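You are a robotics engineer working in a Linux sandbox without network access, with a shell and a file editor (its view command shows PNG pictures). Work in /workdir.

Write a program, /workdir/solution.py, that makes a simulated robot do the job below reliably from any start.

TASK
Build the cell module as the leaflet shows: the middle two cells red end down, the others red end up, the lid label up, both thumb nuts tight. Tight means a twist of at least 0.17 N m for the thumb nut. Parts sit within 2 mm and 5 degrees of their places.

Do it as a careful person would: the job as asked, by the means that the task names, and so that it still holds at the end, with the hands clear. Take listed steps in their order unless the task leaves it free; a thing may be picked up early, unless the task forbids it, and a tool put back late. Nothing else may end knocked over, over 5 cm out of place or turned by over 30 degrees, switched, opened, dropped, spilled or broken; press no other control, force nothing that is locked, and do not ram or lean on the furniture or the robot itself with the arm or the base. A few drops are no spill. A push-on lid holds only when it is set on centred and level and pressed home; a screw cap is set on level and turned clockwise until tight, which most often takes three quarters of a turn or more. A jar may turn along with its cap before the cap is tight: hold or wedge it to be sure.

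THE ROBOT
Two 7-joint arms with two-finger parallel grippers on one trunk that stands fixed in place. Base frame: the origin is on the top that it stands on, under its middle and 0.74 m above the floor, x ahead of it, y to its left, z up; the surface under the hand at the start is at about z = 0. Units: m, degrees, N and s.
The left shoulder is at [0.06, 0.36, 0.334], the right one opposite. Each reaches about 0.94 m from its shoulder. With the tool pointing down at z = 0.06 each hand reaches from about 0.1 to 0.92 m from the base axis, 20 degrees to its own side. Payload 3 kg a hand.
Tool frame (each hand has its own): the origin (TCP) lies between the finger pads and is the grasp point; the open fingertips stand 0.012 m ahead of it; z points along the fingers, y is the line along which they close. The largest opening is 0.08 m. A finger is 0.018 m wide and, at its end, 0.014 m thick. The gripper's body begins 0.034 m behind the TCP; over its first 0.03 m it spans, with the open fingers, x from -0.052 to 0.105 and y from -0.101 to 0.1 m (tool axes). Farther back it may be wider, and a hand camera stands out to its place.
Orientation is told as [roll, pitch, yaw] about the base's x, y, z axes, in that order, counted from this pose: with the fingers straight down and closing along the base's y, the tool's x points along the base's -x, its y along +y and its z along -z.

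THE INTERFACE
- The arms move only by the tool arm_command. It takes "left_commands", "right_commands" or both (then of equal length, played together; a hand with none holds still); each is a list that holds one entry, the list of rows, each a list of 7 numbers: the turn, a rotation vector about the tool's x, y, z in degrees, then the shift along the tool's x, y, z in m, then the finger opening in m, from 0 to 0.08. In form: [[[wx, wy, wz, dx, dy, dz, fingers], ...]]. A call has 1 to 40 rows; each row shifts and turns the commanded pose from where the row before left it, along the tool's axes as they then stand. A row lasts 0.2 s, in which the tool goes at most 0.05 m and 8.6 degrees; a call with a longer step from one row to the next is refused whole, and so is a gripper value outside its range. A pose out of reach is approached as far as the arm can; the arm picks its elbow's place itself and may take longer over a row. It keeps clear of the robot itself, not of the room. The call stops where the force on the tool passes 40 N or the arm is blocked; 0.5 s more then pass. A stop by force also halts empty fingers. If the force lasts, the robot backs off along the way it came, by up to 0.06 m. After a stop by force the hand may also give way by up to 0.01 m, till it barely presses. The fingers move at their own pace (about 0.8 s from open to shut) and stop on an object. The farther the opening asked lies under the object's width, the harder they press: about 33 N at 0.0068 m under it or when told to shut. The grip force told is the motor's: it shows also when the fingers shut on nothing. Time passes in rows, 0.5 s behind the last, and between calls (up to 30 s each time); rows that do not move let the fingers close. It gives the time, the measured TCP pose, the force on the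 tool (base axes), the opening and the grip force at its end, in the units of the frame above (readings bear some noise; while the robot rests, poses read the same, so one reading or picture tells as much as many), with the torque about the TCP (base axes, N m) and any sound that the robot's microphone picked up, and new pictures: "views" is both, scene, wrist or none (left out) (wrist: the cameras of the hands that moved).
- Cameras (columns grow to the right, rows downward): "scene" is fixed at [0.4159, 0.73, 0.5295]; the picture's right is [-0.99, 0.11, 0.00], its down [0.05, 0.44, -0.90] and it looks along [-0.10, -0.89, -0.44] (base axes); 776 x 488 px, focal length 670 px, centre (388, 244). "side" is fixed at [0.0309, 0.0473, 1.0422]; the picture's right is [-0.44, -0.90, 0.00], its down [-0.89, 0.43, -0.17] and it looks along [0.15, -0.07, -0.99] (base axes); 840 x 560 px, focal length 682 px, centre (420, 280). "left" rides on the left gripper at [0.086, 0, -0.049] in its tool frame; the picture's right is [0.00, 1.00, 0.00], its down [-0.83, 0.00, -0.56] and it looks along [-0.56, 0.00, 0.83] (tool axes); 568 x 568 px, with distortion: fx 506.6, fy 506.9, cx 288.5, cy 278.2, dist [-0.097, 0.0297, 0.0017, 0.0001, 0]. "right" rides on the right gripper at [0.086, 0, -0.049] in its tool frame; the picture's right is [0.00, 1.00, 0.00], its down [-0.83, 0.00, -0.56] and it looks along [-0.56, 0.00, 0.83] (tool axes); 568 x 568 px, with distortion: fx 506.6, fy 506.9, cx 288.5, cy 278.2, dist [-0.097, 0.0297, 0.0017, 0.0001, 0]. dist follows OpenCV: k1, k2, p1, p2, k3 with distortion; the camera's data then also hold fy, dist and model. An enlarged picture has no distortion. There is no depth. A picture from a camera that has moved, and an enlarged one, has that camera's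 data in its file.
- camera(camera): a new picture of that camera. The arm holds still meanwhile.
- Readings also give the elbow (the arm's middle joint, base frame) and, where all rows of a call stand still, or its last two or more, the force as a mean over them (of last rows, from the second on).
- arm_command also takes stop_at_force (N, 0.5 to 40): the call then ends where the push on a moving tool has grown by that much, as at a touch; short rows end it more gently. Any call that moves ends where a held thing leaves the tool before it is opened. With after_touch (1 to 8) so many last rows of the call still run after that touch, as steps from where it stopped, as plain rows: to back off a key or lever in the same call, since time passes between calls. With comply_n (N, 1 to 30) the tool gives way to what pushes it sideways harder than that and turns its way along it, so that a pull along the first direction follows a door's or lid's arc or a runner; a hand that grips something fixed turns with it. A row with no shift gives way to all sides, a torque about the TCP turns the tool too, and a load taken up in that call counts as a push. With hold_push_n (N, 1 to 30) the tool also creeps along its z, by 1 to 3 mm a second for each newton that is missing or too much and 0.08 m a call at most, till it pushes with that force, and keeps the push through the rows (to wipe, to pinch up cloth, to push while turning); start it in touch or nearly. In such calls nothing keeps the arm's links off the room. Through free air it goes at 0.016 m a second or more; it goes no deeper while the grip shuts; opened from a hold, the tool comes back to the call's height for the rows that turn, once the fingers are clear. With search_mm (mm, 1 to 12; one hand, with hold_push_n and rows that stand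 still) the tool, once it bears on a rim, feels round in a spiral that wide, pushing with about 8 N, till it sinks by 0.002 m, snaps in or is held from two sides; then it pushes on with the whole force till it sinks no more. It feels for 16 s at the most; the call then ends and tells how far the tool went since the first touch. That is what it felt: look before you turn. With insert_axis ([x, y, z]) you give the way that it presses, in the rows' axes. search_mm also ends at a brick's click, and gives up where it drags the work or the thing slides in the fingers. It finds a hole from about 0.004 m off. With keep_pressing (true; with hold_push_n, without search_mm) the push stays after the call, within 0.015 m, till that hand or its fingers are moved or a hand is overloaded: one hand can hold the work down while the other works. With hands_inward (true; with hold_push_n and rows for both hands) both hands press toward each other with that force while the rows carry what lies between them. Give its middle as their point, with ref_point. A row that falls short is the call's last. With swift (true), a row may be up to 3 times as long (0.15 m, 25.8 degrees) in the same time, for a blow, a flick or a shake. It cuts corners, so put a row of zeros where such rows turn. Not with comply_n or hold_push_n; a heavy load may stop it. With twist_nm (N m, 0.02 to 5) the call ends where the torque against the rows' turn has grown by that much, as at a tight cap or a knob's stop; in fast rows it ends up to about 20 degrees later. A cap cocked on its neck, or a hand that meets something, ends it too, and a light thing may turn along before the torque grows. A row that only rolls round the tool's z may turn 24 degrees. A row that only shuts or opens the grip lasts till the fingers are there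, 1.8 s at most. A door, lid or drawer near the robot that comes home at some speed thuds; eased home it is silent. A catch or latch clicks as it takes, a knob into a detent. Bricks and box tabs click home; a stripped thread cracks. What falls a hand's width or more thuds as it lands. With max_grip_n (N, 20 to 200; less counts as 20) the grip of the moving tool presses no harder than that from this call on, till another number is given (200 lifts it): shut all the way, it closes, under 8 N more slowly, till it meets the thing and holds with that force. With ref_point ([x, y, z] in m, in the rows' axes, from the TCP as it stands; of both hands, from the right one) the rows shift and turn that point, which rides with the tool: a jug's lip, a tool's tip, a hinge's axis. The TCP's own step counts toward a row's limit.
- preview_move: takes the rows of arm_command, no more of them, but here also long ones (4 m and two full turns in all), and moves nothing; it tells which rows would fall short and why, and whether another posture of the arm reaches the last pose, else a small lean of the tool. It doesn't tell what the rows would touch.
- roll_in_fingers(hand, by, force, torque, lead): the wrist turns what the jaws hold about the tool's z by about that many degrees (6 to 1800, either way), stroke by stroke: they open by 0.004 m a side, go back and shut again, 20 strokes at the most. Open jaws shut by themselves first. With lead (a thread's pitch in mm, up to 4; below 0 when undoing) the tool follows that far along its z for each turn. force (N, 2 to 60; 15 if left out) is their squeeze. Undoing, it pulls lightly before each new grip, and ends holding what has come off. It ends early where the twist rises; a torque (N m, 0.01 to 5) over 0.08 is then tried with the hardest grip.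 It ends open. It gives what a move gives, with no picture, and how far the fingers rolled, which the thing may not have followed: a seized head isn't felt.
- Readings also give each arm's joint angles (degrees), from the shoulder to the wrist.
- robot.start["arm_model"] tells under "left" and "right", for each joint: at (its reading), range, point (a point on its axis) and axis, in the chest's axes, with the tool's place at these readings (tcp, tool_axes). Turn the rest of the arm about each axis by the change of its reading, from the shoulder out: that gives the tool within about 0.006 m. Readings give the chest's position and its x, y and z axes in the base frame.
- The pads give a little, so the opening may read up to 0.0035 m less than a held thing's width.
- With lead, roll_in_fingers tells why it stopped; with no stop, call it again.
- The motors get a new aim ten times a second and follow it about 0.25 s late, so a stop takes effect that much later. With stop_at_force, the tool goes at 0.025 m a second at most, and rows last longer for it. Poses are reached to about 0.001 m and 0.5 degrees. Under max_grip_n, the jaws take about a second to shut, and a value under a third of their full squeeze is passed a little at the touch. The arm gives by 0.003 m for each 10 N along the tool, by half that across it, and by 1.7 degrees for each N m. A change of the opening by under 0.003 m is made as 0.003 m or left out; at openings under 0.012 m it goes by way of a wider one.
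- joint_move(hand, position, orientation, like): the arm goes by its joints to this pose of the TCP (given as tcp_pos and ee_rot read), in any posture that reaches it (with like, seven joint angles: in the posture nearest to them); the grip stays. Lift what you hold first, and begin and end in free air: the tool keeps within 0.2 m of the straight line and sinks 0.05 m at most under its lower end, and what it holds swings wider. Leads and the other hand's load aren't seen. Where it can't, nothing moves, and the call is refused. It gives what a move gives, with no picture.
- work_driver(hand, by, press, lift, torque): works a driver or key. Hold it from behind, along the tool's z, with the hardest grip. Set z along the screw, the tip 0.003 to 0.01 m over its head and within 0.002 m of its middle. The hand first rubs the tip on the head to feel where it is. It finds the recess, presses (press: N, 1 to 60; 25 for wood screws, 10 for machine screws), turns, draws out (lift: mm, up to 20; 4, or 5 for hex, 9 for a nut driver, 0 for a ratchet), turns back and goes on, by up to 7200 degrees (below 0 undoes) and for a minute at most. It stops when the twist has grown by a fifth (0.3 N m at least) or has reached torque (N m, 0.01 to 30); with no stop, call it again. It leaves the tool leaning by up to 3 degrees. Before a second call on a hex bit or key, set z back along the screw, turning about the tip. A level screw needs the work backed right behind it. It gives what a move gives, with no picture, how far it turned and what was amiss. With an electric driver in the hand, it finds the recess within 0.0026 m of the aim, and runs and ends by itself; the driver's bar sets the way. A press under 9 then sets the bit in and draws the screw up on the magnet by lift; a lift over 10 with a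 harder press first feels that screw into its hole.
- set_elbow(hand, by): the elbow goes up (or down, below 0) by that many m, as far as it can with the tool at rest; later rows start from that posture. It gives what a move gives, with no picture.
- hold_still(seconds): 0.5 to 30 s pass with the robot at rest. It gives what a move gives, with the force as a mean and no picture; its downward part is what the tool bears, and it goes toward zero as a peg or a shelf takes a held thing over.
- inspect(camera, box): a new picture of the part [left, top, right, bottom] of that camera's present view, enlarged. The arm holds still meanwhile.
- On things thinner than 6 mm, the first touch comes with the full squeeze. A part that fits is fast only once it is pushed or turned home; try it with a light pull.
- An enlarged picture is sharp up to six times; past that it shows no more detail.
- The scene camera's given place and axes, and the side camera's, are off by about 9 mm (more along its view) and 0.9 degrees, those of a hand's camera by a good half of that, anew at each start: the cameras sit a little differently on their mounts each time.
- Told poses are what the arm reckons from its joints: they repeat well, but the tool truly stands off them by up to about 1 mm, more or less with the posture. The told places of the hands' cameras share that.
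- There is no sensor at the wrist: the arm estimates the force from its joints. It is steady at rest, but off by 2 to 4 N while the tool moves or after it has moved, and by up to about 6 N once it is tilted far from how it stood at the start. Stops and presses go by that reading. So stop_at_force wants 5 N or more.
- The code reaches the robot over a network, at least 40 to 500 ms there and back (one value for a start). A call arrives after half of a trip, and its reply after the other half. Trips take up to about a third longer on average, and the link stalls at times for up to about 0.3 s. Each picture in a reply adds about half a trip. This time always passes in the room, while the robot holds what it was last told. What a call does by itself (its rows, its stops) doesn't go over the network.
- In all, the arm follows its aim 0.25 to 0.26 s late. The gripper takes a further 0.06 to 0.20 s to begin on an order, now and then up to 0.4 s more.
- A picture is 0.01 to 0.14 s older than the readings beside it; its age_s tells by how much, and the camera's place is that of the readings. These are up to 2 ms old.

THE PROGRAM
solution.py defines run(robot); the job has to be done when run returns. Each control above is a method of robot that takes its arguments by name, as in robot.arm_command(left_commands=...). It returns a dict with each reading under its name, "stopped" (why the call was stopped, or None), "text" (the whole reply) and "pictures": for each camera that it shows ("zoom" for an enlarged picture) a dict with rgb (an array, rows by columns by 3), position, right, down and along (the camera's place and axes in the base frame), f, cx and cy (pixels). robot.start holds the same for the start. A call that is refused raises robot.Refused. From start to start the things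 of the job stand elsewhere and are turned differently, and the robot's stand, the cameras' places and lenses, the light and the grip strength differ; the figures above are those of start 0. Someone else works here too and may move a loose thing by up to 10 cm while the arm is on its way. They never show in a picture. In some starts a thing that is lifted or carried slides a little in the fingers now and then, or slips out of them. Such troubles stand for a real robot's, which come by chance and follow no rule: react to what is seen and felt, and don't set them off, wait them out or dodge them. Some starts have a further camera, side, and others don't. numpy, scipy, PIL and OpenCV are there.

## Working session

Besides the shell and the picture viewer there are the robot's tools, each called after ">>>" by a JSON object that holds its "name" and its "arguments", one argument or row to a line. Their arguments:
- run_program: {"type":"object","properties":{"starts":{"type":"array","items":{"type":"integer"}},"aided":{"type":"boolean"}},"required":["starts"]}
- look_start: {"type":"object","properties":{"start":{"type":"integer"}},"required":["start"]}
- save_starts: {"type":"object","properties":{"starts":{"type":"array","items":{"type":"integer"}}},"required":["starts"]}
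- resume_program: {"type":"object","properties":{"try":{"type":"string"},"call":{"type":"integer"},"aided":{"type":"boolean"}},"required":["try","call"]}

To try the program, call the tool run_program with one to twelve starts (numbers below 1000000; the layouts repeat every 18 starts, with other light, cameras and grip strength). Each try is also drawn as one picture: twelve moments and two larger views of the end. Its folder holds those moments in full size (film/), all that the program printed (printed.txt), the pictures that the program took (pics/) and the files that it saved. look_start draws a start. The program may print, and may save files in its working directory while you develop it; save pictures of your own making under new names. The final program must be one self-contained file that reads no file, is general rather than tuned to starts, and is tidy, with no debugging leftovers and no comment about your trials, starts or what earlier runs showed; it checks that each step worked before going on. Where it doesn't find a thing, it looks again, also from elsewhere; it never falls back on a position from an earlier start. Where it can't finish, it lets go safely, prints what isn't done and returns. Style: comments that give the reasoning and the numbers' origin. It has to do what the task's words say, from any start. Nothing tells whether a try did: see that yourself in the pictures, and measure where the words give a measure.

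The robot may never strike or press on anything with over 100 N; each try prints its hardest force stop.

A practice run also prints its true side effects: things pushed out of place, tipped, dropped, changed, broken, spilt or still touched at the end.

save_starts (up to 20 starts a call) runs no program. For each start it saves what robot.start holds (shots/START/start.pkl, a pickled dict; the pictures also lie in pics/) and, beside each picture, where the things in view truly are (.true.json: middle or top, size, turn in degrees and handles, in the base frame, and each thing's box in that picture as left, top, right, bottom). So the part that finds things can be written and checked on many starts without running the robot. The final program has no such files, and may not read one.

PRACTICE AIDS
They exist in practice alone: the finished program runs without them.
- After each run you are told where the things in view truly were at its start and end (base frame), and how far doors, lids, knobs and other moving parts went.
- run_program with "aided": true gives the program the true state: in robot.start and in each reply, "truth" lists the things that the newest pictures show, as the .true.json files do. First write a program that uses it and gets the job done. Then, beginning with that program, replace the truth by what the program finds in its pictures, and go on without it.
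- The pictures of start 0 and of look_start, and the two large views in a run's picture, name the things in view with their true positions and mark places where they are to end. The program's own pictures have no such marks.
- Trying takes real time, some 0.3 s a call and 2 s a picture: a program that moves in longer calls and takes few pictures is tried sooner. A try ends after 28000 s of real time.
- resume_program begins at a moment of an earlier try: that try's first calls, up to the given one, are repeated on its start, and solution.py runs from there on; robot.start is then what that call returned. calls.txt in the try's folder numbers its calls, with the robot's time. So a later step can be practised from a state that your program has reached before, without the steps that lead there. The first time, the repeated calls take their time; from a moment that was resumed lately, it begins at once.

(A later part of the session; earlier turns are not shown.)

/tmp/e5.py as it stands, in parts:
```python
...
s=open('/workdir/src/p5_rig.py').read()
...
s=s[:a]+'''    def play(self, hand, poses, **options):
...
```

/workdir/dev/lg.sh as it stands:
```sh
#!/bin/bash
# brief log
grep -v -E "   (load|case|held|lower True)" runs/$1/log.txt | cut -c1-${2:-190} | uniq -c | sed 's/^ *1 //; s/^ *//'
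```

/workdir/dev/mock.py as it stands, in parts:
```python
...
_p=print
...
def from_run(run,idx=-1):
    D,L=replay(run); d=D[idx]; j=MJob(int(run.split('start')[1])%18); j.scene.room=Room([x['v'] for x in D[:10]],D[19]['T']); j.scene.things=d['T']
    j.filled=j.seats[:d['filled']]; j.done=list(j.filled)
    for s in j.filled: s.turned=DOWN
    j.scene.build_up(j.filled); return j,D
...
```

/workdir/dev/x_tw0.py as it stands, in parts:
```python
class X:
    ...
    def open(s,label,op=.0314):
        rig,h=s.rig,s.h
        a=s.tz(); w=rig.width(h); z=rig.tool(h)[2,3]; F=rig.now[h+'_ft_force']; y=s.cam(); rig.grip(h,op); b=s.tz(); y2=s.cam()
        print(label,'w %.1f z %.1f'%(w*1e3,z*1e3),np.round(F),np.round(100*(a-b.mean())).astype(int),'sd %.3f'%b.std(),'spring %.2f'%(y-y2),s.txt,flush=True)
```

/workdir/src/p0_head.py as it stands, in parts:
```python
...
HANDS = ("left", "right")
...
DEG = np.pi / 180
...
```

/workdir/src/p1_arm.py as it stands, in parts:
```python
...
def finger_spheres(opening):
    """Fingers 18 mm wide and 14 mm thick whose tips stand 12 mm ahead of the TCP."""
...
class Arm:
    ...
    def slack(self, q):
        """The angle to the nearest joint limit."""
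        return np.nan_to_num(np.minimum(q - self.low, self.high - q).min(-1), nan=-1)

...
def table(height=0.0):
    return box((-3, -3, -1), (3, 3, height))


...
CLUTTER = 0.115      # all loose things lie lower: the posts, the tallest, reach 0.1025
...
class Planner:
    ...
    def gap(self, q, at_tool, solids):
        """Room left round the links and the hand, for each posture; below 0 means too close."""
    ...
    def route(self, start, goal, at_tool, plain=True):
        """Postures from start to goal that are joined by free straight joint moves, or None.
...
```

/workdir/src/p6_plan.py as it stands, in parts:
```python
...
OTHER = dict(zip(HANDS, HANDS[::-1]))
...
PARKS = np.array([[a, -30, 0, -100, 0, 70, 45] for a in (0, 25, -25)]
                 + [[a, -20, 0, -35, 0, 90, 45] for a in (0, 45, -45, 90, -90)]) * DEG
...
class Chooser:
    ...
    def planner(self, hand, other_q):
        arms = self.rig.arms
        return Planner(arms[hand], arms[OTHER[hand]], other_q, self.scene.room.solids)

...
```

```bash
cd /workdir; sed -n 381,700p src/p7*.py
```

```text
        for spot in itertools.islice(spots, 24):
            stands = choose.righting(hand, load, spot, solids) if fallen else [choose.placing(hand, load, spot, solids)]
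            for stand in filter(None, stands):
                part, tipping = at_rest(kind, stand.work @ load.frame, 0), tipping or stand
                with self.scene.without(gone):
                    if (choose.direct(self.hands, part, seat, case) if part.frame[2, 2] > 0.5
                            else choose.can_hold(self.hands, part, seat)):
                        return stand
        return tipping if fallen else None

    def put_back(self):
        """Returns the load to where it was taken from, or else to any free spot."""
        load, things = self.load, self.scene.things
        around = [thing for thing in things if thing.kind is not BLOCK]
        stand = self.choose.placing(self.busy, load, self.origin, around)
        height = RESTS[load.kind.name][0][1] if abs(self.origin[2, 2]) > 0.9 else self.origin[2, 3]
        spots = self.choose.free_spots(load.at(raised(self.origin, height - self.origin[2, 3])), things)
        for frame in itertools.islice(spots, 24):
            stand = stand or self.choose.placing(self.busy, load, frame, things)
        if not stand:
            raise GiveUp(f"there is no place to put the {load.kind.name} down")
        self.set_down(stand)

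    def set_down(self, stand):
        hand, kind, frame = stand.hand, self.load.kind, stand.work @ self.load.frame
        self.go(stand)
        self.look(hand)
        tools = descent(frame @ inv(self.load.frame), self.load)
        self.check_room(stand, tools, np.vstack([finger_spheres(open_for(kind, True)), load_spheres(self.load)]),
                        [thing for thing in self.scene.things if thing.kind is not BLOCK])
        self.move(hand, tools[0])
        if not self.lower(hand, tools[-1], 0.006):
            self.choose.barred.append(stand)
            raise Setback(f"the {kind.name} met something above the table")
        self.leave()

    def lower(self, hand, tool, within):
        """Feels its way down to 1 mm past a pose, for a light touch. Tells whether the load got near enough."""
        height = (tool @ self.load.frame)[2, 3] + within
        self.rig.glide(hand, raised(tool, -0.001), stop_at_force=TOUCH)
        self.check_hold()
        if 0 < (self.rig.tool(hand) @ self.load.frame)[2, 3] - height < 0.004:
            self.see_load(self.snap(hand))      # a load that has slid in the fingers touches early
        return (self.rig.tool(hand) @ self.load.frame)[2, 3] < height

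    def deliver(self, seat):
        """Brings the load to its seat, or else to the table for a better hold. Tells whether it is seated."""
        rig, hand, case = self.rig, self.busy, self.case()
        stand = self.choose.seating(hand, self.load, seat, case, self.scene.things)
        if not stand:
            stand = self.resting(hand, self.load, seat)
            self.set_down(stand) if stand else self.put_back()
            return False
        goal = inv(case.frame) @ stand.work @ self.load.frame
        self.go(stand)
        # After two misses it looks from elsewhere. Then it tries 1.2 mm to each side, since the bevels
        # catch a part from about 1.5 mm off.
        for misses, aside in enumerate([(0, 0), (0, 0), (0, 0), (1, 0), (-1, 0), (0, 1), (0, -1)]):
            self.rise(hand)
            if misses == 2:
                self.review_case()
                self.go(stand)
            frame = self.see_case(*self.look(hand)).frame
            tool = frame @ pose(np.r_[aside, 0] * 0.0012) @ goal @ inv(self.load.frame)
            if not alike(tool, stand.work, 0.012, (4 if seat.kind is NUT else 8) * DEG):
                raise Setback(f"the case or the {seat.kind.name} has shifted")
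            self.move(hand, descent(tool, self.load)[0])
            sweep = self.longest_stroke(stand, tool) if seat.kind is NUT else 0.0
            if self.lower(hand, tool, seat.clear_at - goal[2, 3] + seat.frame[2, 3]):
                break
        else:
            self.choose.barred.append(stand)
            raise Setback(f"{seat.name} does not go in")
        # From here on the part belongs to the case: whatever happens, the fingers open before they rise.
        self.load, self.released, seat.turned = None, True, sweep
        self.scene.build_up([*self.filled, seat], self.filled)
        if sweep:
            rig.roll(hand, sweep, PITCH * sweep / (2 * np.pi))
        self.let_go(seat.kind)
        return True

    def sits(self, seat):
        """Whether a look from the side shows a part at its seat, rather than above it or nowhere.

        At its true height a part scores 0.3 to 0.8, 3 mm off it half of that, and if it is missing 0.1.
        """
        beneath = case_with(other for other in self.filled if other is not seat)
        for distance in (0.17, 0.2, 0.25):
            middle = apply(self.case().frame @ seat.now, seat.kind.corners[-1:] * UP)[0]
            if view := self.observe(middle, distance, DICE.permutation(SPINS)[:12], np.array([-15, 0, 20]) * DEG):
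                case, worths = self.see_case(view, None), []
                others = [Thing(beneath, case.frame), *self.scene.beside(case)]
                for lift in np.array([0, 3, 6, 10, 15, 22]) * MM:
                    part = Thing(seat.kind, raised(case.frame @ seat.now, lift))
                    found, support = refine([view], part, others, SEATED / 4, (3, 2))
                    worths.append(support * view.match(found, others).score)
                self.note = worths
                if worths[0] > max(0.18, 0.8 * max(worths)):
                    return True
        return False

    # ---- screwing

    def longest_stroke(self, stand, tool):
        """How far the arm's own control lets the tool turn from a pose, up to a stand's sweep."""
        for sweep in SWEEPS[SWEEPS <= stand.sweep]:
            if self.rig.reaches(stand.hand, [tool, *turning(sweep + 8 * DEG)(tool)]):
                return sweep
        self.choose.barred.append(stand)
        raise Setback("the arm has no room to turn the nut")

    def wind(self, hand, seat, start, angle, press=0.0, force=FULL_GRIP):
        """One stroke, and the way back with open fingers. Gives how far the pads slid down the nut.

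        press is the push on the nut, as a share of the grip force. The arm's give turns it into a way.
        """
        rig = self.rig
        self.move(hand, start)
        rig.grip(hand, 0, force)
        if abs(rig.width(hand) - 0.005) < 0.002:      # the fingers have closed on the bare post
            self.vacate(seat)
        if abs(rig.width(hand) - NUT.width) > 0.002:
            raise Setback(f"{seat.name} is not between the fingers")
        self.strength = rig.now[hand + "_grip_force"]
        if press:
            self.move(hand, raised(start, -press * self.strength * GIVE))
        height, seat.turned = rig.tool(hand)[2, 3], seat.turned + angle
        rig.roll(hand, angle, PITCH * angle / (2 * np.pi))
        slide = height - rig.tool(hand)[2, 3]
        rig.grip(hand, open_for(NUT, True))
        self.move(hand, start @ pose(axes=turn(2, angle)))
        rig.roll(hand, -angle)
        return slide

    def follow_spin(self, hand, seat):
        """Finds the case again after a stroke, and gives how far it has turned along with the nut."""
        view, case = self.snap(hand), self.case()
        before, post, others = self.scene.settled(case).frame, pose((case.frame @ seat.frame)[:3, 3]), self.scene.beside(case)
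        self.scene.build_up(self.filled)
        guesses = (case.at(post @ pose(axes=turn(2, -a)) @ inv(post) @ before) for a in np.arange(0, 49, 4) * DEG)
        case.frame = max((refine([view], guess, others, RESTING, (12, 8, 4, 2)) for guess in guesses),
                         key=lambda fit: fit[1])[0].frame
        return apart(before, case.frame)[1]

    def tighten(self, seat):
        """Runs a started nut down in long strokes, then twists it in short ones as hard as can be.

        The pads slip round the nut at 0.009 N m for each N of grip, so at 0.18 N m or more. The case
        spins on the table at about that twist too, but holds 0.009 N m more for each N of push on it.
        """
        if not (stand := self.choose.winding(self.hands, self.case(), seat)):
            self.unbar(f"no hand has room to turn {seat.name}")
            return False
        hand = self.busy = stand.hand

        def start():
            tool = over_nut(self.case(), seat, heading(stand.work) + np.pi)
            if not alike(tool, stand.work, 0.012, 8 * DEG):
                raise Setback("the case has shifted")
            return tool

        self.rig.grip(hand, open_for(NUT, True))
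        self.go(stand)
        self.see_case(*self.look(hand))
        self.move(hand, descent(start())[0])
        sweep = self.longest_stroke(stand, start())
        self.move(hand, start(), stop_at_force=TOUCH)
        while (angle := min(sweep, DOWN - 30 * DEG - seat.turned)) > 10 * DEG:
            self.wind(hand, seat, start(), angle)
        # Under a push, pads that slip round also slide down, by 2 mm or more; else by 0.7 mm at most.
        # With the lightest grip they slip before the case spins. A nut may have taken the thread late.
        slips = 0
        while slips < 2:
            if seat.turned > 2 * DOWN:
                self.take_off(hand, seat)
                raise Setback(f"{seat.name} does not take the thread")
            slips = slips + 1 if self.wind(hand, seat, start(), SWEEPS[-1], 1 / 3, LIGHT_GRIP) > 0.0013 else 0
        # The push uses up some of the pads' hold, so it is eased till the case begins to spin.
        # From 28 N of grip on, the first stroke already gives 0.22 N m.
        self.follow_spin(hand, seat)
        for press in (1 / 3, 0.2, 0.15, 0.15, 0.1, 0.1):
            self.wind(hand, seat, start(), 40 * DEG, press)
            if self.follow_spin(hand, seat) > 4 * DEG or self.strength > 28:
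                break
        self.rise(hand)
        return True

    def vacate(self, seat):
        seat.turned = 0.0
        self.filled.remove(seat)
        self.scene.build_up(self.filled)

    def take_off(self, hand, seat):
        """Lifts a loose nut off its post."""
        self.vacate(seat)
        self.load = Thing(NUT, inv(self.rig.aim[hand]) @ self.case().frame @ seat.now)
        self.rig.grip(hand, 0)

    # ---- the whole

    def insist(self, step, what):
        """Repeats a step till it tells that it is done, and picks itself up after each setback."""
        troubled = False
        for _ in range(12):
            try:
                if troubled:
                    self.recover()
                troubled = False
                if step():
                    return
            except Setback as setback:
                print(f"{what}: {setback}; trying again")
                troubled = True
        raise GiveUp(f"{what} failed again and again")

    def recover(self):
        """Gets the working hand aloft, with its load if it still has that."""
        rig, hand = self.rig, self.busy
        rig.rest()
        if self.load and abs(rig.width(hand) - self.load.kind.width) > 0.004:
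            spot, seat = rig.tool(hand)[:3, 3] * (1, 1, 0), self.seats[len(self.done)]
            # What slips out over the case may fall right into its seat.
            if self.load.kind is seat.kind and np.linalg.norm(spot - self.last_seen["case"]) < 0.08:
                self.scene.build_up(self.filled, [*self.filled, seat])
                self.released = True
            self.last_seen[self.load.kind.name], self.load = spot, None
        if not self.load and rig.opening[hand] == 0:
            rig.grip(hand, rig.width(hand) + 0.007)
        self.rise(hand)

    def unbar(self, reason):
        """With no way left, those that failed once get another chance."""
        if not self.choose.barred:
            raise GiveUp(reason)
        self.choose.barred.clear()

    def shift_case(self, serves):
        """Drags the case to a place that serves. Tells whether it did."""
        case = self.case()
        if plan := self.choose.dragging(self.hands, case, serves):
            self.drag(case, *plan)
            self.review_case()      # held by a post, it may have swung round
        return bool(plan)

    def suits(self, case, parts=()):
        """Whether the hands can do the rest of the work on the case, and can take some parts beside it."""
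        return (all(self.choose.can_hold(self.hands, part) for part in parts)
                and self.choose.workable(self.hands, case, self.seats[len(self.done):]))

    def make_room(self):
        """Moves the case if it stands too close to something. Where it can't, a leaning hand may manage."""
        case = self.case()
        if not alike(case.frame, self.good_place, 0.01, 5 * DEG):
            if not self.suits(case):
                slabs = [thing for thing in self.scene.things
                         if thing.kind in SLABS and self.choose.can_hold(self.hands, thing)]
                if self.shift_case(lambda moved: self.suits(moved, slabs)) or self.shift_case(self.suits):
                    return
            self.good_place = case.frame

    def fill(self, seat):
        if not self.released:
            if not self.load:
                self.make_room()
                self.fetch(seat)
            if not self.load or not self.deliver(seat):
                return False
        if self.sits(seat):
            self.filled.append(seat)
        self.released = False
        self.scene.build_up(self.filled)
        if seat not in self.filled:
            raise Setback("the part is not in its seat")
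        return True

    def finish(self, seat):
        """Fills a seat, unless that is done, and tightens a nut."""
        if seat not in self.filled and not self.fill(seat):
            return False
        if seat.kind is NUT:
            self.make_room()
            if not self.tighten(seat):
                return False
            self.scene.build_up(self.filled)
            if not self.sits(seat):
                raise Setback("the nut is not down on the lid")
        self.done.append(seat)
        return True

    def build(self):
        self.insist(self.survey, "looking round")
        for seat in self.seats:
            self.insist(lambda: self.finish(seat), seat.name)

    def withdraw(self):
        """Puts down whatever is still held and folds both arms away."""
        if self.load:
            self.put_back()
        for hand in (self.busy, OTHER[self.busy]):
            self.travel(hand, PARKS[0])
        return True


def run(robot):
    job = Job(robot)
    for stage in (job.build, lambda: job.insist(job.withdraw, "clearing the hands")):
        try:
            stage()
        except GiveUp as reason:
            print(f"Giving up: {reason}.")
    left = [seat.name for seat in job.seats if seat not in job.done]
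    print(f"Not done: {', '.join(left)}." if left else "The module is built and both nuts are tight.")
```

```bash
cd /workdir; cat dev/x_log.py; cat dev/ed.py; dev/lg.sh 029_start55 220 | head -30; tail -12 runs/029_start55/calls.txt | cut -c1-200
```

```text
import pickle, time, traceback, functools
_run = run
def run(robot):
    global print
    import builtins; LOGF=open('log.txt','w')
    def print(*a,**k):
        builtins.print(*a,file=LOGF,flush=True)
        if str(a[0]).startswith(('Giving','Not done','The module','CRASH')): builtins.print(*a)
    D = []; t0 = time.process_time(); last = {}
    KINDS={'cell case':'case','battery cell':'cell','thumb nut':'nut','contact plate':'plate','module lid':'lid','cell block':'block'}
    def nm(t): return t.kind.name+('' if not t.kind.is_round else 'U' if t.frame[2,2]>.9 else 'D' if t.frame[2,2]<-.9 else 'L')
    def mm(v): return '('+','.join('%.1f'%(x*1e3) for x in v)+')'
    def log(job,*a): print('[%.0f|%.0f]'%(job.rig.now['clock'],time.process_time()-t0),*a,flush=True)
    def err(t):
        T=[x for x in last.get('truth') or [] if KINDS.get(x['name'])==t.kind.name]
        if not T: return ''
        c=apply(t.frame,(t.kind if t.kind.name!='case' else CASE).corners).mean(0); x=min(T,key=lambda x:np.linalg.norm(c-x['centre']))
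        return ' err'+mm(c-x['centre'])+' tilt %s'%x.get('tilt')+('' if t.kind.is_round else ' dyaw %.1f'%((heading(t.frame)/DEG-x['yaw']+90)%180-90))
    def picture(self,hand):
        self.rest(); r=self.robot.camera(camera=hand); last['truth']=r.get('truth'); p=r['pictures'][hand]
        D.append(dict(h=hand,pic={**p,'rgb':cv2.imencode('.png',p['rgb'])[1]},tool=self.tool(hand),opening=self.width(hand),truth=r.get('truth'),clock=self.now['clock'],q={h:self.joints(h) for h in HANDS},tag='pan' if len(D)<10 else ''))
        return p
    Rig.picture=picture
    def wrap(cls,name,before=None,after=None):
        f=getattr(cls,name)
        def g(self,*a,**k):
            if before: before(self,*a,**k)
            r=f(self,*a,**k)
            if after: after(self,r,*a,**k)
            return r
        setattr(cls,name,g)
    def snap_state(j,hand):
        last['job']=j
        last['state']=dict(things=[(t.kind.name,t.frame.copy(),t.error,t.trust) for t in j.scene.things],load=j.load and (j.load.kind.name,j.load.frame.copy()),filled=len(j.filled),fix={h:j.lenses[h].fix.copy() for h in HANDS},nb=len(j.scene.kinds[0].bodies))
    wrap(Job,'snap',snap_state,lambda j,r,hand:D[-1].update(last['state']))
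    def inv_(j): return ' '.join(sorted('%s(%.0f,%.0f)'%(nm(t),*t.place[:2]*1e3) for t in j.scene.things))
    def st(s):
        w=s.work; return '%s yaw %.0f lean %.0f%s q%s'%(s.hand,(heading(w)/DEG)%360-180,np.arcsin(np.clip(w[2,0],-1,1))/DEG,'' if np.allclose(s.park,PARKS[0]) or s.park.ndim>1 else ' CANDLE',np.round(s.q/DEG).astype(int).tolist())
    wrap(Job,'survey',None,lambda j,r:log(j,'survey',j.hands,inv_(j),[mm(j.lenses[h].fix[:3]) for h in HANDS]))
    wrap(Job,'take',lambda j,t,s:log(j,'PICK',nm(t),mm(t.place),st(s),'hold',mm(t.seen_from(s.work).place),'#%d'%len(D)),lambda j,r,t,s:VERB and log(j,'  held w',j.rig.width(j.busy),j.rig.now[j.busy+'_grip_force']))
    wrap(Job,'drag',lambda j,t,s,w:log(j,'DRAG',nm(t),mm(w[-1][:2,3]),'%.0f -> %.0f'%(heading(t.frame)/DEG,heading(w[-1])/DEG)))
    wrap(Job,'push',lambda j,t,s,w:log(j,'PUSH',nm(t),mm(t.place),st(s),mm(w[:2,3])))
    wrap(Job,'set_down',lambda j,s:s and log(j,'SET_DOWN',mm(s.work[:3,3]),st(s),'#%d'%len(D)))
    def ld(j,r,v):
        F=j.load.frame; z=F[:3,2]*np.sign(F[2,2]+1e-9)
        if VERB: log(j,'  load',mm(F[:3,3]),'tilt %.1f'%(np.arctan2(z[0],z[2])/DEG),'sup %.2f'%j.load.trust,err(r),'#%d'%(len(D)-1))
    wrap(Job,'see_load',None,ld)
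    wrap(Job,'see_case',None,lambda j,r,v,h:VERB and log(j,'  case',mm(r.place[:2]),'%.1f'%(heading(r.frame)/DEG),err(r)))
    wrap(Job,'lower',None,lambda j,r,h,t,w:(VERB or not r) and log(j,'  lower',r,'dz %.1f'%((j.rig.tool(h)[2,3]-t[2,3])*1e3),j.rig.now[h+'_ft_force']))
    wrap(Job,'sits',None,lambda j,r,s:log(j,'  sits',s.name,r,np.round(np.array(getattr(j,'note',0))*100).astype(int),'#%d'%(len(D)-1)))
    wrap(Job,'observe',None,lambda j,r,p,*a:VERB>1 and log(j,'  observe',mm(p),r is not None,inv_(j)))
    wrap(Job,'tighten',lambda j,s:log(j,'TIGHTEN',s.name,'case %.1f'%(heading(j.case().frame)/DEG)),lambda j,r,s:r and log(j,'  tight','grip %.0f'%j.strength,'sum %.0f'%(s.turned/DEG),rel(j)))
    def rel(j):
        if 'truth' not in j.rig.robot.start: return ''
        r=j.rig.robot.camera(camera=j.busy); T=r.get('truth') or []; c=[t for t in T if t['name']=='cell case' or t['name']=='module lid']
        return 'case %s rel %s'%(c and (c[0]['yaw'],c[0]['centre'][:2]),[(round(t['centre'][2]*1e3,1),(c[0]['yaw']-t['yaw'])%180) for t in T if c and t['name']=='thumb nut' and t['centre'][2]>.09])
    last['rel']=rel
    TZ=[]
    wrap(Job,'wind',lambda *a:TZ.clear(),lambda j,r,h,seat,start,a,press=0,force=0:log(j,'  wind p%.2f g%.0f slide %.1f'%(press,j.strength,r*1e3),'sum %.0f'%(seat.turned/DEG),rel(j) if REL and press else '','tz',' '.join('%.3f'%t for t in TZ)))
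    wrap(Rig,'play',None,lambda r,res,h,*a,**k:TZ.append(r.now[h+'_torque'][2]))
    wrap(Job,'longest_stroke',None,lambda j,r,s,t:r<s.sweep and log(j,'  stroke %.0f of %.0f'%(r/DEG,s.sweep/DEG)))
    wrap(Job,'follow_spin',None,lambda j,r,h,s:log(j,'  spin %.1f'%(r/DEG)))
    wrap(Chooser,'winding',None,lambda c,s,*a:s and print('      winding',st(s),'sweep %.0f'%(s.sweep/DEG)))
    def tr(name): return ' '.join('%s t%s'%(mm(x['centre']),x.get('tilt')) for x in last.get('truth') or [] if KINDS.get(x['name'])==name and (x.get('tilt') or 0)%180>2 or name!='cell' and KINDS.get(x['name'])==name)
    def rec(j):
        if j.load and abs(j.rig.width(j.busy)-j.load.kind.width)>.004:
            r=j.rig.robot.camera(camera='scene'); last['truth']=r.get('truth'); log(j,'DROP',j.load.kind.name,'tool',mm(j.rig.tool(j.busy)[:3,3]),'from',mm(j.origin[:3,3]),'now',tr(j.load.kind.name))
    wrap(Job,'recover',lambda j:(j.rig.rest(),rec(j)))
    def snd(r,res,*a,**k):
        x=[l for l in r.now['text'].split('\n') if not l.startswith(('left','right','chest','clock','head','stops so far'))]
        if x or res: print('     ',str(x or res)[:110])
    wrap(Rig,'play',None,snd)
    sw=Rig.swing
    def swing(r,h,path):
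        if len(path)>3: print('      path',h,len(path))
        try: sw(r,h,path)
        except Setback as e: print('     ',h,str(e)[:90],np.round(r.joints(h)/DEG).astype(int).tolist(),np.round(path[-1]/DEG).astype(int).tolist()); raise
    Rig.swing=swing
    try: _run(robot)
    except Exception: print('CRASH',traceback.format_exc()[-300:]); print(traceback.format_exc())
    if 'job' in last: log(last['job'],'end',len(D))
    pickle.dump(D,open('data.pkl','wb'))
VERB=1
REL=1
import glob
def sub(old,new,n=1):
    hits=[p for p in sorted(glob.glob('/workdir/src/p*.py')) if old in open(p).read()]
    assert len(hits)==1,(old[:80],hits)
    s=open(hits[0]).read(); assert s.count(old)==n,(old[:80],s.count(old)); open(hits[0],'w').write(s.replace(old,new))
def method(name,new,indent='    '):
    """replace a def (with its body) by new text"""
    import re
    pat=re.compile(r'^'+indent+r'def '+name+r'\(.*?(?=\n\n'+(indent+r'(?:def |@|# ---)|\n\n\n|\n?\Z' if indent else r'\n|\n?\Z')+')',re.S|re.M)
    hits=[p for p in sorted(glob.glob('/workdir/src/p*.py')) if pat.search(open(p).read())]
    assert len(hits)==1,(name,hits)
    s=open(hits[0]).read(); assert len(pat.findall(s))==1,name
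    open(hits[0],'w').write(pat.sub(lambda m:new.strip('\n'),s))
path left 4
[151|38] survey ['right', 'left'] block(175,226) case(233,19) cellD(149,177) cellD(202,278) cellU(150,226) cellU(180,401) cellU(201,229) cellU(317,164) lid(268,-124) nutU(357,102) nutU(390,18) plate(127,-189) ['(2.3,-2.3
[151|38] PICK cellD (148.9,177.0,41.0) right yaw 90 lean 0 q[74, 11, 7, -128, -2, 139, 37] hold (0.0,0.0,28.0) #22
cell 1: no free way was found; trying again
[197|56] PICK cellD (148.9,177.0,41.0) right yaw 120 lean 0 q[74, 11, 7, -128, -2, 139, 7] hold (-0.0,0.0,28.0) #22
cell 1: no free way was found; trying again
[217|72] PICK cellD (148.9,177.0,41.0) right yaw 150 lean 0 q[74, 11, 7, -128, -2, 139, -23] hold (0.0,-0.0,28.0) #22
cell 1: no free way was found; trying again
[238|89] PICK cellD (148.9,177.0,41.0) right yaw -30 lean 0 q[88, 11, -8, -128, 2, 139, 154] hold (-0.0,-0.0,28.0) #22
cell 1: no free way was found; trying again
[258|106] PICK cellD (148.9,177.0,41.0) right yaw -90 lean 0 CANDLE q[60, 12, 21, -128, -6, 138, -140] hold (0.0,0.0,28.0) #22
cell 1: no free way was found; trying again
[278|121] PICK cellD (148.9,177.0,41.0) right yaw 60 lean 0 CANDLE q[74, 11, 7, -128, -2, 139, 67] hold (0.0,0.0,28.0) #22
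cell 1: no free way was found; trying again
[298|137] PICK cellD (148.9,177.0,41.0) right yaw -120 lean 0 CANDLE q[74, 11, 7, -128, -2, 139, -113] hold (-0.0,0.0,28.0) #22
cell 1: no free way was found; trying again
[318|153] PICK cellD (148.9,177.0,41.0) right yaw 0 lean 0 CANDLE q[74, 11, 7, -128, -2, 139, 127] hold (0.0,0.0,28.0) #22
cell 1: no free way was found; trying again
[338|169] PICK cellD (148.9,177.0,41.0) right yaw 180 lean 0 CANDLE q[74, 11, 7, -128, -2, 139, -53] hold (0.0,0.0,28.0) #22
cell 1: no free way was found; trying again
[359|186] PICK cellD (148.9,177.0,41.0) right yaw -60 lean 10 q[1, 45, 80, -129, -55, 133, -140] hold (-4.9,0.0,27.6) #22
cell 1: no free way was found; trying again
[379|203] PICK cellD (148.9,177.0,41.0) right yaw -105 lean 20 q[79, 7, 1, -141, -9, 168, -122] hold (-9.6,0.0,26.3) #22
cell 1: no free way was found; trying again
[399|219] PICK cellD (148.9,177.0,41.0) right yaw -30 lean 20 q[77, 10, 1, -131, 32, 142, 127] hold (-9.6,-0.0,26.3) #22
cell 1: no free way was found; trying again
Giving up: cell 1 failed again and again.
12 clearing the hands: no free way was found; trying again
Giving up: clearing the hands failed again and again.
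Not done: cell 1, cell 2, cell 3, cell 4, cell 5, cell 6, the plate, the lid, nut 1, nut 2.
157 582.0 s hold_still
158 583.1 s hold_still
159 590.7 s joint_move
160 601.9 s hold_still
161 603.0 s hold_still
162 610.8 s joint_move
163 622.2 s hold_still
164 623.4 s hold_still
165 630.8 s joint_move
166 641.6 s hold_still
167 642.7 s hold_still
168 650.0 s joint_move
```

```bash
cd /workdir; cat dev/mock.py; cat dev/lib.py
```

```text
# dry run of the planning on the true layouts: no pictures, the arms teleport
exec(open('/workdir/dev/lib.py').read())
WALL={0:-.62,1:-.62,2:-.62,3:-.62,4:-.67,5:-.62,6:-.58,7:-.75,8:-.62,9:-.66,10:-.53,11:-.62,12:-.68,13:-.65,14:-.62,15:-.62,16:-.63,17:-1.05}
class MRoom:
    def __init__(s,k):
        t=[t for t in truth(k) if t['name']=='leaflet'][0]
        F=pose(t['centre'][:2]+[0],turn(2,(t['yaw']+90)*DEG))@pose((-.0965,0,0),turn(1,30*DEG))
        s.solids=[box((0,-.22,0),(.14,.22,.32),.008,F),box((.68,-3,-1),(3,3,3),.015),box((-3,-3,-1),(3,WALL[k],3),.015),box((-3,.62,-1),(3,3,3),.015)]
        P=np.stack(np.meshgrid(np.arange(0,.68,.01),np.arange(-1.1,.7,.01),[0],indexing='ij'),-1).reshape(-1,3)
        s.points=P[least_gap(s.solids,P[:,None],np.zeros(1))>.05]
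class MRig(Rig):
    def __init__(s,st):
        s.arms={h:Arm(h,st) for h in HANDS}; s.q={h:PARKS[0].copy() for h in HANDS}; s.aim={h:s.tool(h) for h in HANDS}; s.opening=dict.fromkeys(HANDS,.08); s.n=0
    def tool(s,h): return s.arms[h].frames(s.q[h])[-1]
    def joints(s,h): return s.q[h]
    def width(s,h): return s.opening[h] or (s.job.load.kind.width if s.job.load else NUT.width)
    def rest(s): pass
    def reaches(s,h,p): return True

    def play(s,h,poses,**k):
        for p in poses: s.q[h]=s.arms[h].follow(s.q[h][None],p)[0]
        s.aim[h]=p
        if s.arms[h].slack(s.q[h])<0: say('LIMIT')
    def swing(s,h,path):
        s.q[h]=path[-1]; s.aim[h]=s.tool(h); s.n+=len(path)-1
OUT=[]
def say(x): OUT.append(x)
_p=print
def print(x): say('<'+x[:60]+'>')
class MJob(Job):
    def __init__(s,k,edit=None):
        class R: start=start(k)
        Job.__init__(s,R); s.rig=MRig(R.start); s.rig.job=s; s.scene=Scene(s.rig.arms,MRoom(k)); s.choose=Chooser(s.rig,s.scene); s.hands=list(HANDS)
        T=[]
        for t in truth(k):
            if t['name'] in KINDS:
                x=true_thing(t); x.error=.003
                if x.kind is CELL and 60<t['tilt']<120: x.frame=pose(x.place,turn(2,t['yaw']*DEG)@LYING)
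                if not any(o.kind is x.kind and np.linalg.norm(o.place-x.place)<.005 for o in T): T.append(x)
        if not any(x.kind is BLOCK for x in T): say('(noblock)')
        s.scene.things=T; s.last_seen['case']=np.array([.25,0,0])
        if edit: edit(s)
    def survey(s): return True
    def look(s,h): return None,None
    def see_case(s,v,h): return s.case()
    def sits(s,seat):
        if not s.observe(s.case().place+UP*.07,.2,SPINS[::2],np.array([-15,0,20])*DEG) and 0: say('noview')
        return True
    def take(s,t,st):
        w=st.work; lean=round(np.arcsin(np.clip(w[2,0],-1,1))/DEG); off=t.seen_from(w).place[0]*1e3
        say(st.hand[0]+':'+nm(t).replace('cell','')+('/%d'%lean if lean else '')+('@%.0f'%off if t.kind in SLABS and abs(off)>5 else '')); Job.take(s,t,st)
    def drag(s,t,st,w): say('DRAG(%.0f,%.0f,%.0f)'%(*(w[-1]-t.frame)[:2,3]*100,(heading(w[-1])-heading(t.frame))/DEG)); Job.drag(s,t,st,w)
    def push(s,t,st,w): say("PUSH%s(%.0f,%.0f)"%(st.hand[0],*w[:2,3]*100)); Job.push(s,t,st,w)
    def wind(s,h,seat,start,a,press=0,force=0): s.rig.now={h+'_grip_force':30}; Job.wind(s,h,seat,start,a,press); return .003
    def follow_spin(s,h,seat): return 0
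    def set_down(s,st): say('SET'); Job.set_down(s,st)
_ex=Planner.explore
def ex(s,*a):
    t=time.time(); r=_ex(s,*a); say('x' if r else 'X'); return r
Planner.explore=ex
def go(k,edit=None):
    OUT.clear(); t0=time.time(); j=MJob(k,edit)
    try: j.build(); j.withdraw(); r='OK'
    except GiveUp as e: r='GIVEUP '+str(e)
    _p(k,r,'%.0fs'%(time.time()-t0),'jm',j.rig.n,' '.join(OUT)[-int(sys.argv[2]) if sys.argv[2:] and sys.argv[2].isdigit() else -420:],flush=True); return j
def from_run(run,idx=-1):
    D,L=replay(run); d=D[idx]; j=MJob(int(run.split('start')[1])%18); j.scene.room=Room([x['v'] for x in D[:10]],D[19]['T']); j.scene.things=d['T']
    j.filled=j.seats[:d['filled']]; j.done=list(j.filled)
    for s in j.filled: s.turned=DOWN
    j.scene.build_up(j.filled); return j,D
if __name__=='__main__':
    for k in eval(sys.argv[1]): go(k)
import glob
exec(compile(''.join(open(f).read() for f in sorted(glob.glob('/workdir/src/p*.py'))),'ALL','exec'))
import pickle,json,sys,time
np.set_printoptions(precision=3,suppress=True,linewidth=200)
def start(k): return pickle.load(open(f'/workdir/shots/{k}/start.pkl','rb'))
def truth(k):
    out={}
    for f in glob.glob(f'/workdir/shots/{k}/pics/*.true.json'):
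        d=json.load(open(f)); d=d if isinstance(d,list) else d.get('things',d.get('truth'))
        for t in d: out[(t['name'],tuple(t['centre']))]=t
    return list(out.values())
def load(path):
    D=pickle.load(open(path,'rb')); L={}
    for d in D:
        if d['pic']['rgb'].ndim<3: d['pic']['rgb']=cv2.imdecode(d['pic']['rgb'],1)
        if d['h'] not in L: L[d['h']]=Lens(d['pic'])
        d['v']=View(d['pic'],d['tool'],d['opening'],L[d['h']])
    return D,L
KINDS={'cell case':CASE,'battery cell':CELL,'thumb nut':NUT,'contact plate':PLATE,'module lid':LID,'cell block':BLOCK}
def true_thing(t):
    k=KINDS[t['name']]; c=np.array(t['centre'],float); R=turn(2,t['yaw']*DEG)
    if k is CELL: return Thing(k,pose(c,R@turn(0,t['tilt']*DEG)))
    c[2]=t['foot_top_z'][0]
    return Thing(k,pose(c,R))
def true_things(T): return [true_thing(t) for t in T if t['name'] in KINDS]
def mont(ims,cols=5,s=1.0,name='/workdir/v/m.png'):
    ims=[cv2.resize(np.ascontiguousarray(i),None,fx=s,fy=s,interpolation=cv2.INTER_AREA) for i in ims]
    while len(ims)%cols: ims.append(ims[0]*0)
    cv2.imwrite(name,np.vstack([np.hstack(ims[i:i+cols]) for i in range(0,len(ims),cols)])[:,:,::-1])
def draw(v,things,im=None,s=1,col=(255,255,0)):
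    im=cv2.resize((255*(v.rgb/255.)**.7).astype(np.uint8),None,fx=s,fy=s) if im is None else im
    for t in things:
        own,_=t.outline(v.eye); P=apply(t.frame,own); w=P-v.eye
        ok=np.minimum(t.cast(v.eye,unit(w))[0]+.0025,v.depth(unit(w),[o for o in things if o is not t])+.001)>np.linalg.norm(w,axis=1)
        for u in v.project(P[ok]): cv2.circle(im,tuple(np.round((u+.5)*s-.5).astype(int)),1 if s>1 else 0,col,-1)
    return im
PAL=np.array([(200,170,120),(150,90,160),(0,170,0),(255,0,0),(255,130,0),(255,255,0),(0,0,0),(220,220,255),(0,0,255)],np.uint8)
def balanced(path):
    D,L=load(path)
    for h in L: L[h].balance([d['v'] for d in D if d['h']==h and d['tag']=='pan'])
    return D,L
PAL=np.array([(200,170,120),(0,170,0),(255,0,0),(255,130,0),(255,255,0),(90,90,120),(0,0,255)],np.uint8)
def nm(t): return t.kind.name+('' if t.kind is not CELL else 'U' if t.frame[2,2]>.9 else 'D' if t.frame[2,2]<-.9 else 'L')
def nearest(t,TT):
    c=[o for o in TT if nm(o)==nm(t)]
    o=min(c,key=lambda o:np.linalg.norm(o.place-t.place),default=None)
    return (o,np.linalg.norm(o.place-t.place)) if o else (None,9)
BYNAME={k.name:k for k in (CASE,CELL,NUT,BLOCK,PLATE,LID)}
def assembled(nb):
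    k=CASE
    for s in leaflet_seats():
        if len(k.bodies)>=nb: break
        k=k.carrying(s.kind,s.frame)
    return k
def replay(run):
    D,L=balanced(f'/workdir/runs/{run}/data.pkl')
    for h in L: L[h].fix=D[-1]['fix'][h]
    for d in D:
        d['v'].aim(); d['T']=[Thing(assembled(d['nb']) if n=='case' else BYNAME[n],f,e,t) for n,f,e,t in d['things']]
        d['L']=d['load'] and Thing(BYNAME[d['load'][0]],d['load'][1])
    return D,L
def bright(v): return (255*(v.rgb/255.)**.7).astype(np.uint8)
def crop(im,c,r,s=1):
    c=np.clip(np.round(c).astype(int),r,np.array(im.shape[1::-1])//s-r); return im[(c[1]-r)*s:(c[1]+r)*s,(c[0]-r)*s:(c[0]+r)*s]
```

```bash
cd /workdir; export OMP_NUM_THREADS=1 OPENBLAS_NUM_THREADS=1; sed -n 70,100p runs/029_start55/calls.txt | cut -c1-200 | paste - - - ; grep -v "no free\|PICK" runs/029_start55/log.txt | cut -c1-200| head; cat > dev/t55.py <<'E'
__name__='x'
exec(open('/workdir/dev/mock.py').read())
j,D=from_run('029_start55')
for d in D[-4:]: _p(d['h'],{h:np.round(q/DEG).astype(int).tolist() for h,q in d['q'].items()},d['tool'][:3,3])
q=D[-1]['q']
for h in HANDS:
    P=j.choose.planner(h,q[OTHER[h]]); at=finger_spheres(.08)
    _p(h,'gap',P.gap(np.array([q[h],PARKS[0]]),at,[table(CLUTTER)]), 'slack',j.rig.arms[h].slack(q[h])/DEG)
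    r=P.route(q[h],PARKS[0],at); _p(r and np.round(np.array(r)/DEG))
_p([ (s.frame[:3,3],s.half) for s in j.scene.room.solids[1:]])
E
python3 dev/t55.py
```

```text
70 121.5 s joint_move	71 123.8 s joint_move	72 125.9 s joint_move
73 127.0 s hold_still	74 127.2 s camera	75 130.4 s joint_move
76 131.9 s joint_move	77 133.0 s hold_still	78 133.1 s camera
79 135.5 s joint_move	80 136.6 s hold_still	81 136.7 s camera
82 139.0 s joint_move	83 141.0 s joint_move	84 143.7 s joint_move
85 146.7 s joint_move	86 149.6 s joint_move	87 150.7 s hold_still
88 150.8 s camera	89 174.8 s arm_command	90 185.2 s joint_move
91 196.0 s hold_still	92 197.1 s hold_still	93 198.1 s arm_command
94 205.8 s joint_move	95 216.1 s hold_still	96 217.2 s hold_still
97 218.1 s arm_command	98 225.3 s joint_move	99 237.3 s hold_still
100 238.5 s hold_still		
      path left 4
[151|38] survey ['right', 'left'] block(175,226) case(233,19) cellD(149,177) cellD(202,278) cellU(150,226) cellU(180,401) cellU(201,229) cellU(317,164) lid(268,-124) nutU(357,102) nutU(390,18) plate(1
Giving up: cell 1 failed again and again.
Giving up: clearing the hands failed again and again.
Not done: cell 1, cell 2, cell 3, cell 4, cell 5, cell 6, the plate, the lid, nut 1, nut 2.
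[650|443] end 22
left {'left': [-92, 15, 9, -127, -4, 142, -51], 'right': [24, -30, 1, -100, 0, 70, 45]} [ 0.124 -0.186  0.157]
left {'left': [-80, 8, -3, -125, 1, 134, 66], 'right': [24, -30, 1, -100, 0, 70, 45]} [ 0.123 -0.186  0.222]
left {'left': [-81, 15, -2, -127, 1, 142, 126], 'right': [24, -30, 1, -100, 0, 70, 45]} [ 0.123 -0.186  0.158]
left {'left': [-60, 9, -24, -126, 5, 134, 228], 'right': [43, -20, 0, -35, 2, 90, 44]} [ 0.123 -0.185  0.221]
left gap [0.01  0.105] slack 26.200000000000024
[[ -60.    9.  -24. -126.    5.  134.  228.]
 [   0.  -30.    0. -100.    0.   70.   45.]]
right gap [ 0.01  -0.016] slack 29.200000000000003
None
[(array([1.845, 0.   , 1.   ]), array([1.155, 3.   , 2.   ])), (array([ 0.   , -1.795,  1.   ]), array([3.   , 1.205, 2.   ])), (array([0.  , 2.06, 1.  ]), array([3.  , 0.94, 2.  ]))]
```

```bash
cd /workdir; dev/lg.sh 029_start56 200 | grep -n -A100 "PICK nut" | cut -c1-210 | head -120
```

```text
24:[472|93] PICK nutU (364.8,-42.5,0.0) right yaw 45 lean 0 q[48, 3, -2, -149, 0, 152, 46] hold (-0.0,0.0,13.4) #45
25-["stopped in row 2 (right hand): the force on the tool changed by as much as was asked; the commanded pose now
26-path right 4
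27-[514|96]   sits nut 1 True [61  9 13  8  1  2] #47
28-[514|96] TIGHTEN nut 1 case 85.8
29-winding right yaw -120 lean 0 q[90, 6, -12, -145, 3, 151, -119] sweep 270
30-path right 4
31-[540|97]   wind p0.00 g29 slide 0.5 sum 540  tz 0.130 0.150 0.080 0.070 0.060 -0.010
32-[550|97]   wind p0.00 g29 slide 0.3 sum 810  tz -0.020 0.010 -0.070 -0.050 -0.030 0.100
33-[560|97]   wind p0.00 g29 slide 0.4 sum 1080  tz 0.110 0.100 -0.060 -0.030 -0.040 -0.020
34-[570|97]   wind p0.00 g29 slide 0.7 sum 1350  tz -0.040 -0.030 0.030 0.050 0.020 0.090
35-[580|97]   wind p0.00 g29 slide 0.8 sum 1620  tz 0.110 0.100 0.010 -0.020 -0.030 0.010
36-[590|97]   wind p0.00 g29 slide 0.7 sum 1890  tz 0.030 0.030 -0.020 -0.050 -0.040 -0.070
37-[600|97]   wind p0.00 g29 slide 0.6 sum 2130  tz -0.040 -0.030 -0.120 -0.110 -0.100 0.070
38-[608|97]   wind p0.33 g17 slide 0.2 sum 2178 case (86.0, [0.16, 0.139]) rel [(100.0, 19.0)] tz 0.070 0.110 0.100 -0.020 -0.100 -0.100 -0.060
39-[616|97]   wind p0.33 g18 slide 2.0 sum 2226 case (86.0, [0.16, 0.139]) rel [(100.0, 42.0)] tz -0.060 -0.030 -0.060 -0.080 -0.010 -0.050 -0.030
40-[625|97]   wind p0.33 g19 slide 1.9 sum 2274 case (85.0, [0.161, 0.139]) rel [(100.0, 44.0)] tz -0.020 0.000 -0.060 -0.020 0.020 -0.040 0.060
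41-[626|97]   spin 1.4
42-[634|97]   wind p0.33 g29 slide 2.5 sum 2314 case (85.0, [0.161, 0.139]) rel [(100.0, 52.0)] tz 0.080 0.080 0.060 0.230 0.060 0.050 -0.020
43-[635|98]   spin 0.1
44-[637|98]   tight grip 29 sum 2314 case (85.0, [0.161, 0.139]) rel [(100.0, 52.0)]
45-[640|99]   sits nut 1 True [45 17  9 11  0  1] #51
46:[640|99] PICK nutU (369.1,-140.8,-0.0) right yaw -150 lean 0 q[45, -6, -10, -160, -2, 154, -128] hold (-0.0,0.0,13.4) #52
47-["stopped in row 2 (right hand): the force on the tool changed by as much as was asked; the commanded pose now
48-[675|106]   sits nut 2 True [68  9 11  9  2  1] #54
49-[675|106] TIGHTEN nut 2 case 84.9
50-winding right yaw -90 lean 0 q[63, 19, 15, -125, -9, 144, -140] sweep 270
51-path right 4
52-it fell short
53-nut 2: a turn was stopped: it fell short; trying again
54-[700|107] TIGHTEN nut 2 case 85.0
55-winding right yaw -90 lean 0 q[63, 19, 15, -126, -9, 144, -140] sweep 270
56-nut 2: the arm has no room to turn the nut; trying again
57-[710|109] TIGHTEN nut 2 case 85.0
58-winding right yaw -120 lean 0 CANDLE q[71, 19, 8, -126, -4, 144, -113] sweep 270
59-it fell short
60-nut 2: a turn was stopped: it fell short; trying again
61-[737|109] TIGHTEN nut 2 case 84.8
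62-winding right yaw -120 lean 0 CANDLE q[71, 19, 8, -126, -4, 144, -113] sweep 270
63-it fell short
64-nut 2: a turn was stopped: it fell short; trying again
65-[757|110] TIGHTEN nut 2 case 84.6
66-winding right yaw -120 lean 0 CANDLE q[71, 19, 8, -126, -4, 144, -113] sweep 270
67-[778|111]   wind p0.00 g28 slide 0.7 sum 1350  tz 0.190 0.180 -0.010 0.020 0.000 -0.140
68-[788|111]   wind p0.00 g30 slide 0.8 sum 1620  tz -0.120 -0.130 -0.050 -0.030 0.000 0.130
69-[798|111]   wind p0.00 g29 slide 0.8 sum 1890  tz 0.130 0.130 0.060 0.060 0.050 -0.090
70-[808|111]   wind p0.00 g29 slide 0.5 sum 2130  tz -0.040 -0.040 0.000 0.010 0.010 -0.010
71-it fell short
72-nut 2: a turn was stopped: it fell short; trying again
73-[817|111] TIGHTEN nut 2 case 84.7
74-winding right yaw -120 lean 0 CANDLE q[71, 19, 8, -126, -4, 144, -113] sweep 270
75-it fell short
76-nut 2: a turn was stopped: it fell short; trying again
77-[833|112] TIGHTEN nut 2 case 84.5
78-winding right yaw -120 lean 0 CANDLE q[71, 19, 8, -126, -4, 144, -113] sweep 270
79-it fell short
80-nut 2: a turn was stopped: it fell short; trying again
81-[848|113] TIGHTEN nut 2 case 84.6
82-winding right yaw -120 lean 0 CANDLE q[71, 19, 8, -126, -4, 144, -113] sweep 270
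83-it fell short
84-nut 2: a turn was stopped: it fell short; trying again
85-[864|114] TIGHTEN nut 2 case 84.2
86-winding right yaw -120 lean 0 CANDLE q[71, 19, 8, -126, -4, 144, -113] sweep 270
87-it fell short
88-nut 2: a turn was stopped: it fell short; trying again
89-[880|115] TIGHTEN nut 2 case 83.9
90-winding right yaw -120 lean 0 CANDLE q[71, 19, 8, -125, -5, 144, -113] sweep 270
91-it fell short
92-nut 2: a turn was stopped: it fell short; trying again
93-[895|116] TIGHTEN nut 2 case 83.8
94-winding right yaw -120 lean 0 CANDLE q[71, 19, 8, -125, -5, 144, -113] sweep 270
95-it fell short
96-nut 2: a turn was stopped: it fell short; trying again
97-[912|116] TIGHTEN nut 2 case 83.8
98-winding right yaw -120 lean 0 CANDLE q[71, 19, 8, -125, -5, 144, -113] sweep 270
99-it fell short
100-nut 2: a turn was stopped: it fell short; trying again
101-Giving up: nut 2 failed again and again.
102-right a move was stopped: stopped (right hand): the held thing left the tool; the commanded pose [53, 8, 4, -118, -2, 126, -60] [0, -30, 0, -100, 0, 70, 45]
103-clearing the hands: a move was stopped: stopped (right hand): the held thing left the tool; the commanded pose is now the measured one; trying again
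104-Not done: nut 2.
105-[935|117] end 67
```

```bash
cd /workdir; ls runs/029_start56 runs/029_start56/film | head -40; awk '$2>675 && $2<845' runs/029_start56/calls.txt | cut -c1-100 | sed 's/arm_command/ac/' | paste - - - - - -; cat runs/029_start56/printed.txt | tail
```

```text
runs/029_start56:
calls.txt
data.pkl
film
film.png
log.txt
pics
printed.txt
solution.py

runs/029_start56/film:
00_0s.png
01_34s.png
02_57s.png
03_100s.png
04_174s.png
05_221s.png
06_312s.png
07_389s.png
08_536s.png
09_736s.png
10_820s.png
11_935s.png
375 680.5 s ac	376 683.8 s joint_move	377 686.8 s joint_move	378 688.1 s joint_move	379 689.2 s hold_still	380 689.4 s camera
381 690.7 s ac	382 690.9 s preview_move	383 692.5 s ac	384 693.4 s ac	385 694.4 s ac	386 695.7 s ac
387 696.8 s hold_still	388 698.0 s hold_still	389 699.0 s ac	390 700.0 s ac	391 701.4 s ac	392 702.9 s joint_move
393 704.3 s joint_move	394 705.4 s hold_still	395 705.5 s camera	396 706.9 s ac	397 707.0 s preview_move	398 707.1 s preview_move
399 707.2 s preview_move	400 707.4 s preview_move	401 707.5 s preview_move	402 708.7 s hold_still	403 709.8 s hold_still	404 710.8 s ac
405 713.9 s joint_move	406 716.9 s joint_move	407 718.4 s joint_move	408 721.1 s joint_move	409 723.8 s joint_move	410 724.9 s hold_still
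411 725.0 s camera	412 726.4 s ac	413 726.5 s preview_move	414 728.2 s ac	415 729.0 s ac	416 730.1 s ac
417 732.5 s ac	418 733.7 s hold_still	419 734.8 s hold_still	420 735.8 s ac	421 736.9 s ac	422 738.2 s ac
423 743.5 s joint_move	424 744.7 s hold_still	425 744.8 s camera	426 746.1 s ac	427 746.2 s preview_move	428 747.9 s ac
429 748.8 s ac	430 749.8 s ac	431 752.3 s ac	432 753.5 s hold_still	433 754.6 s hold_still	434 755.7 s ac
435 756.7 s ac	436 758.0 s ac	437 763.3 s joint_move	438 764.4 s hold_still	439 764.5 s camera	440 765.8 s ac
441 765.9 s preview_move	442 767.6 s ac	443 768.5 s ac	444 769.5 s ac	445 772.5 s ac	446 773.6 s ac
447 774.5 s ac	448 777.5 s ac	449 778.3 s ac	450 779.4 s ac	451 782.4 s ac	452 784.0 s ac
453 784.8 s ac	454 787.8 s ac	455 788.7 s ac	456 789.9 s ac	457 793.0 s ac	458 794.0 s ac
459 794.8 s ac	460 797.9 s ac	461 798.7 s ac	462 799.7 s ac	463 802.6 s ac	464 804.1 s ac
465 805.0 s ac	466 807.9 s ac	467 808.7 s ac	468 810.0 s ac	469 810.8 s ac	470 811.8 s ac
471 813.0 s hold_still	472 814.1 s hold_still	473 816.1 s ac	474 817.1 s ac	475 818.4 s ac	476 819.6 s joint_move
477 820.7 s hold_still	478 820.8 s camera	479 822.1 s ac	480 822.2 s preview_move	481 823.9 s ac	482 824.7 s ac
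483 826.3 s ac	484 827.2 s ac	485 828.2 s ac	486 829.4 s hold_still	487 830.5 s hold_still	488 831.9 s ac
489 833.0 s ac	490 834.2 s ac	491 835.4 s joint_move	492 836.5 s hold_still	493 836.6 s camera	494 837.9 s ac
495 838.1 s preview_move	496 839.7 s ac	497 840.6 s ac	498 841.8 s ac	499 842.6 s ac	500 843.7 s ac
501 844.8 s hold_still					
Giving up: nut 2 failed again and again.
Not done: nut 2.
```

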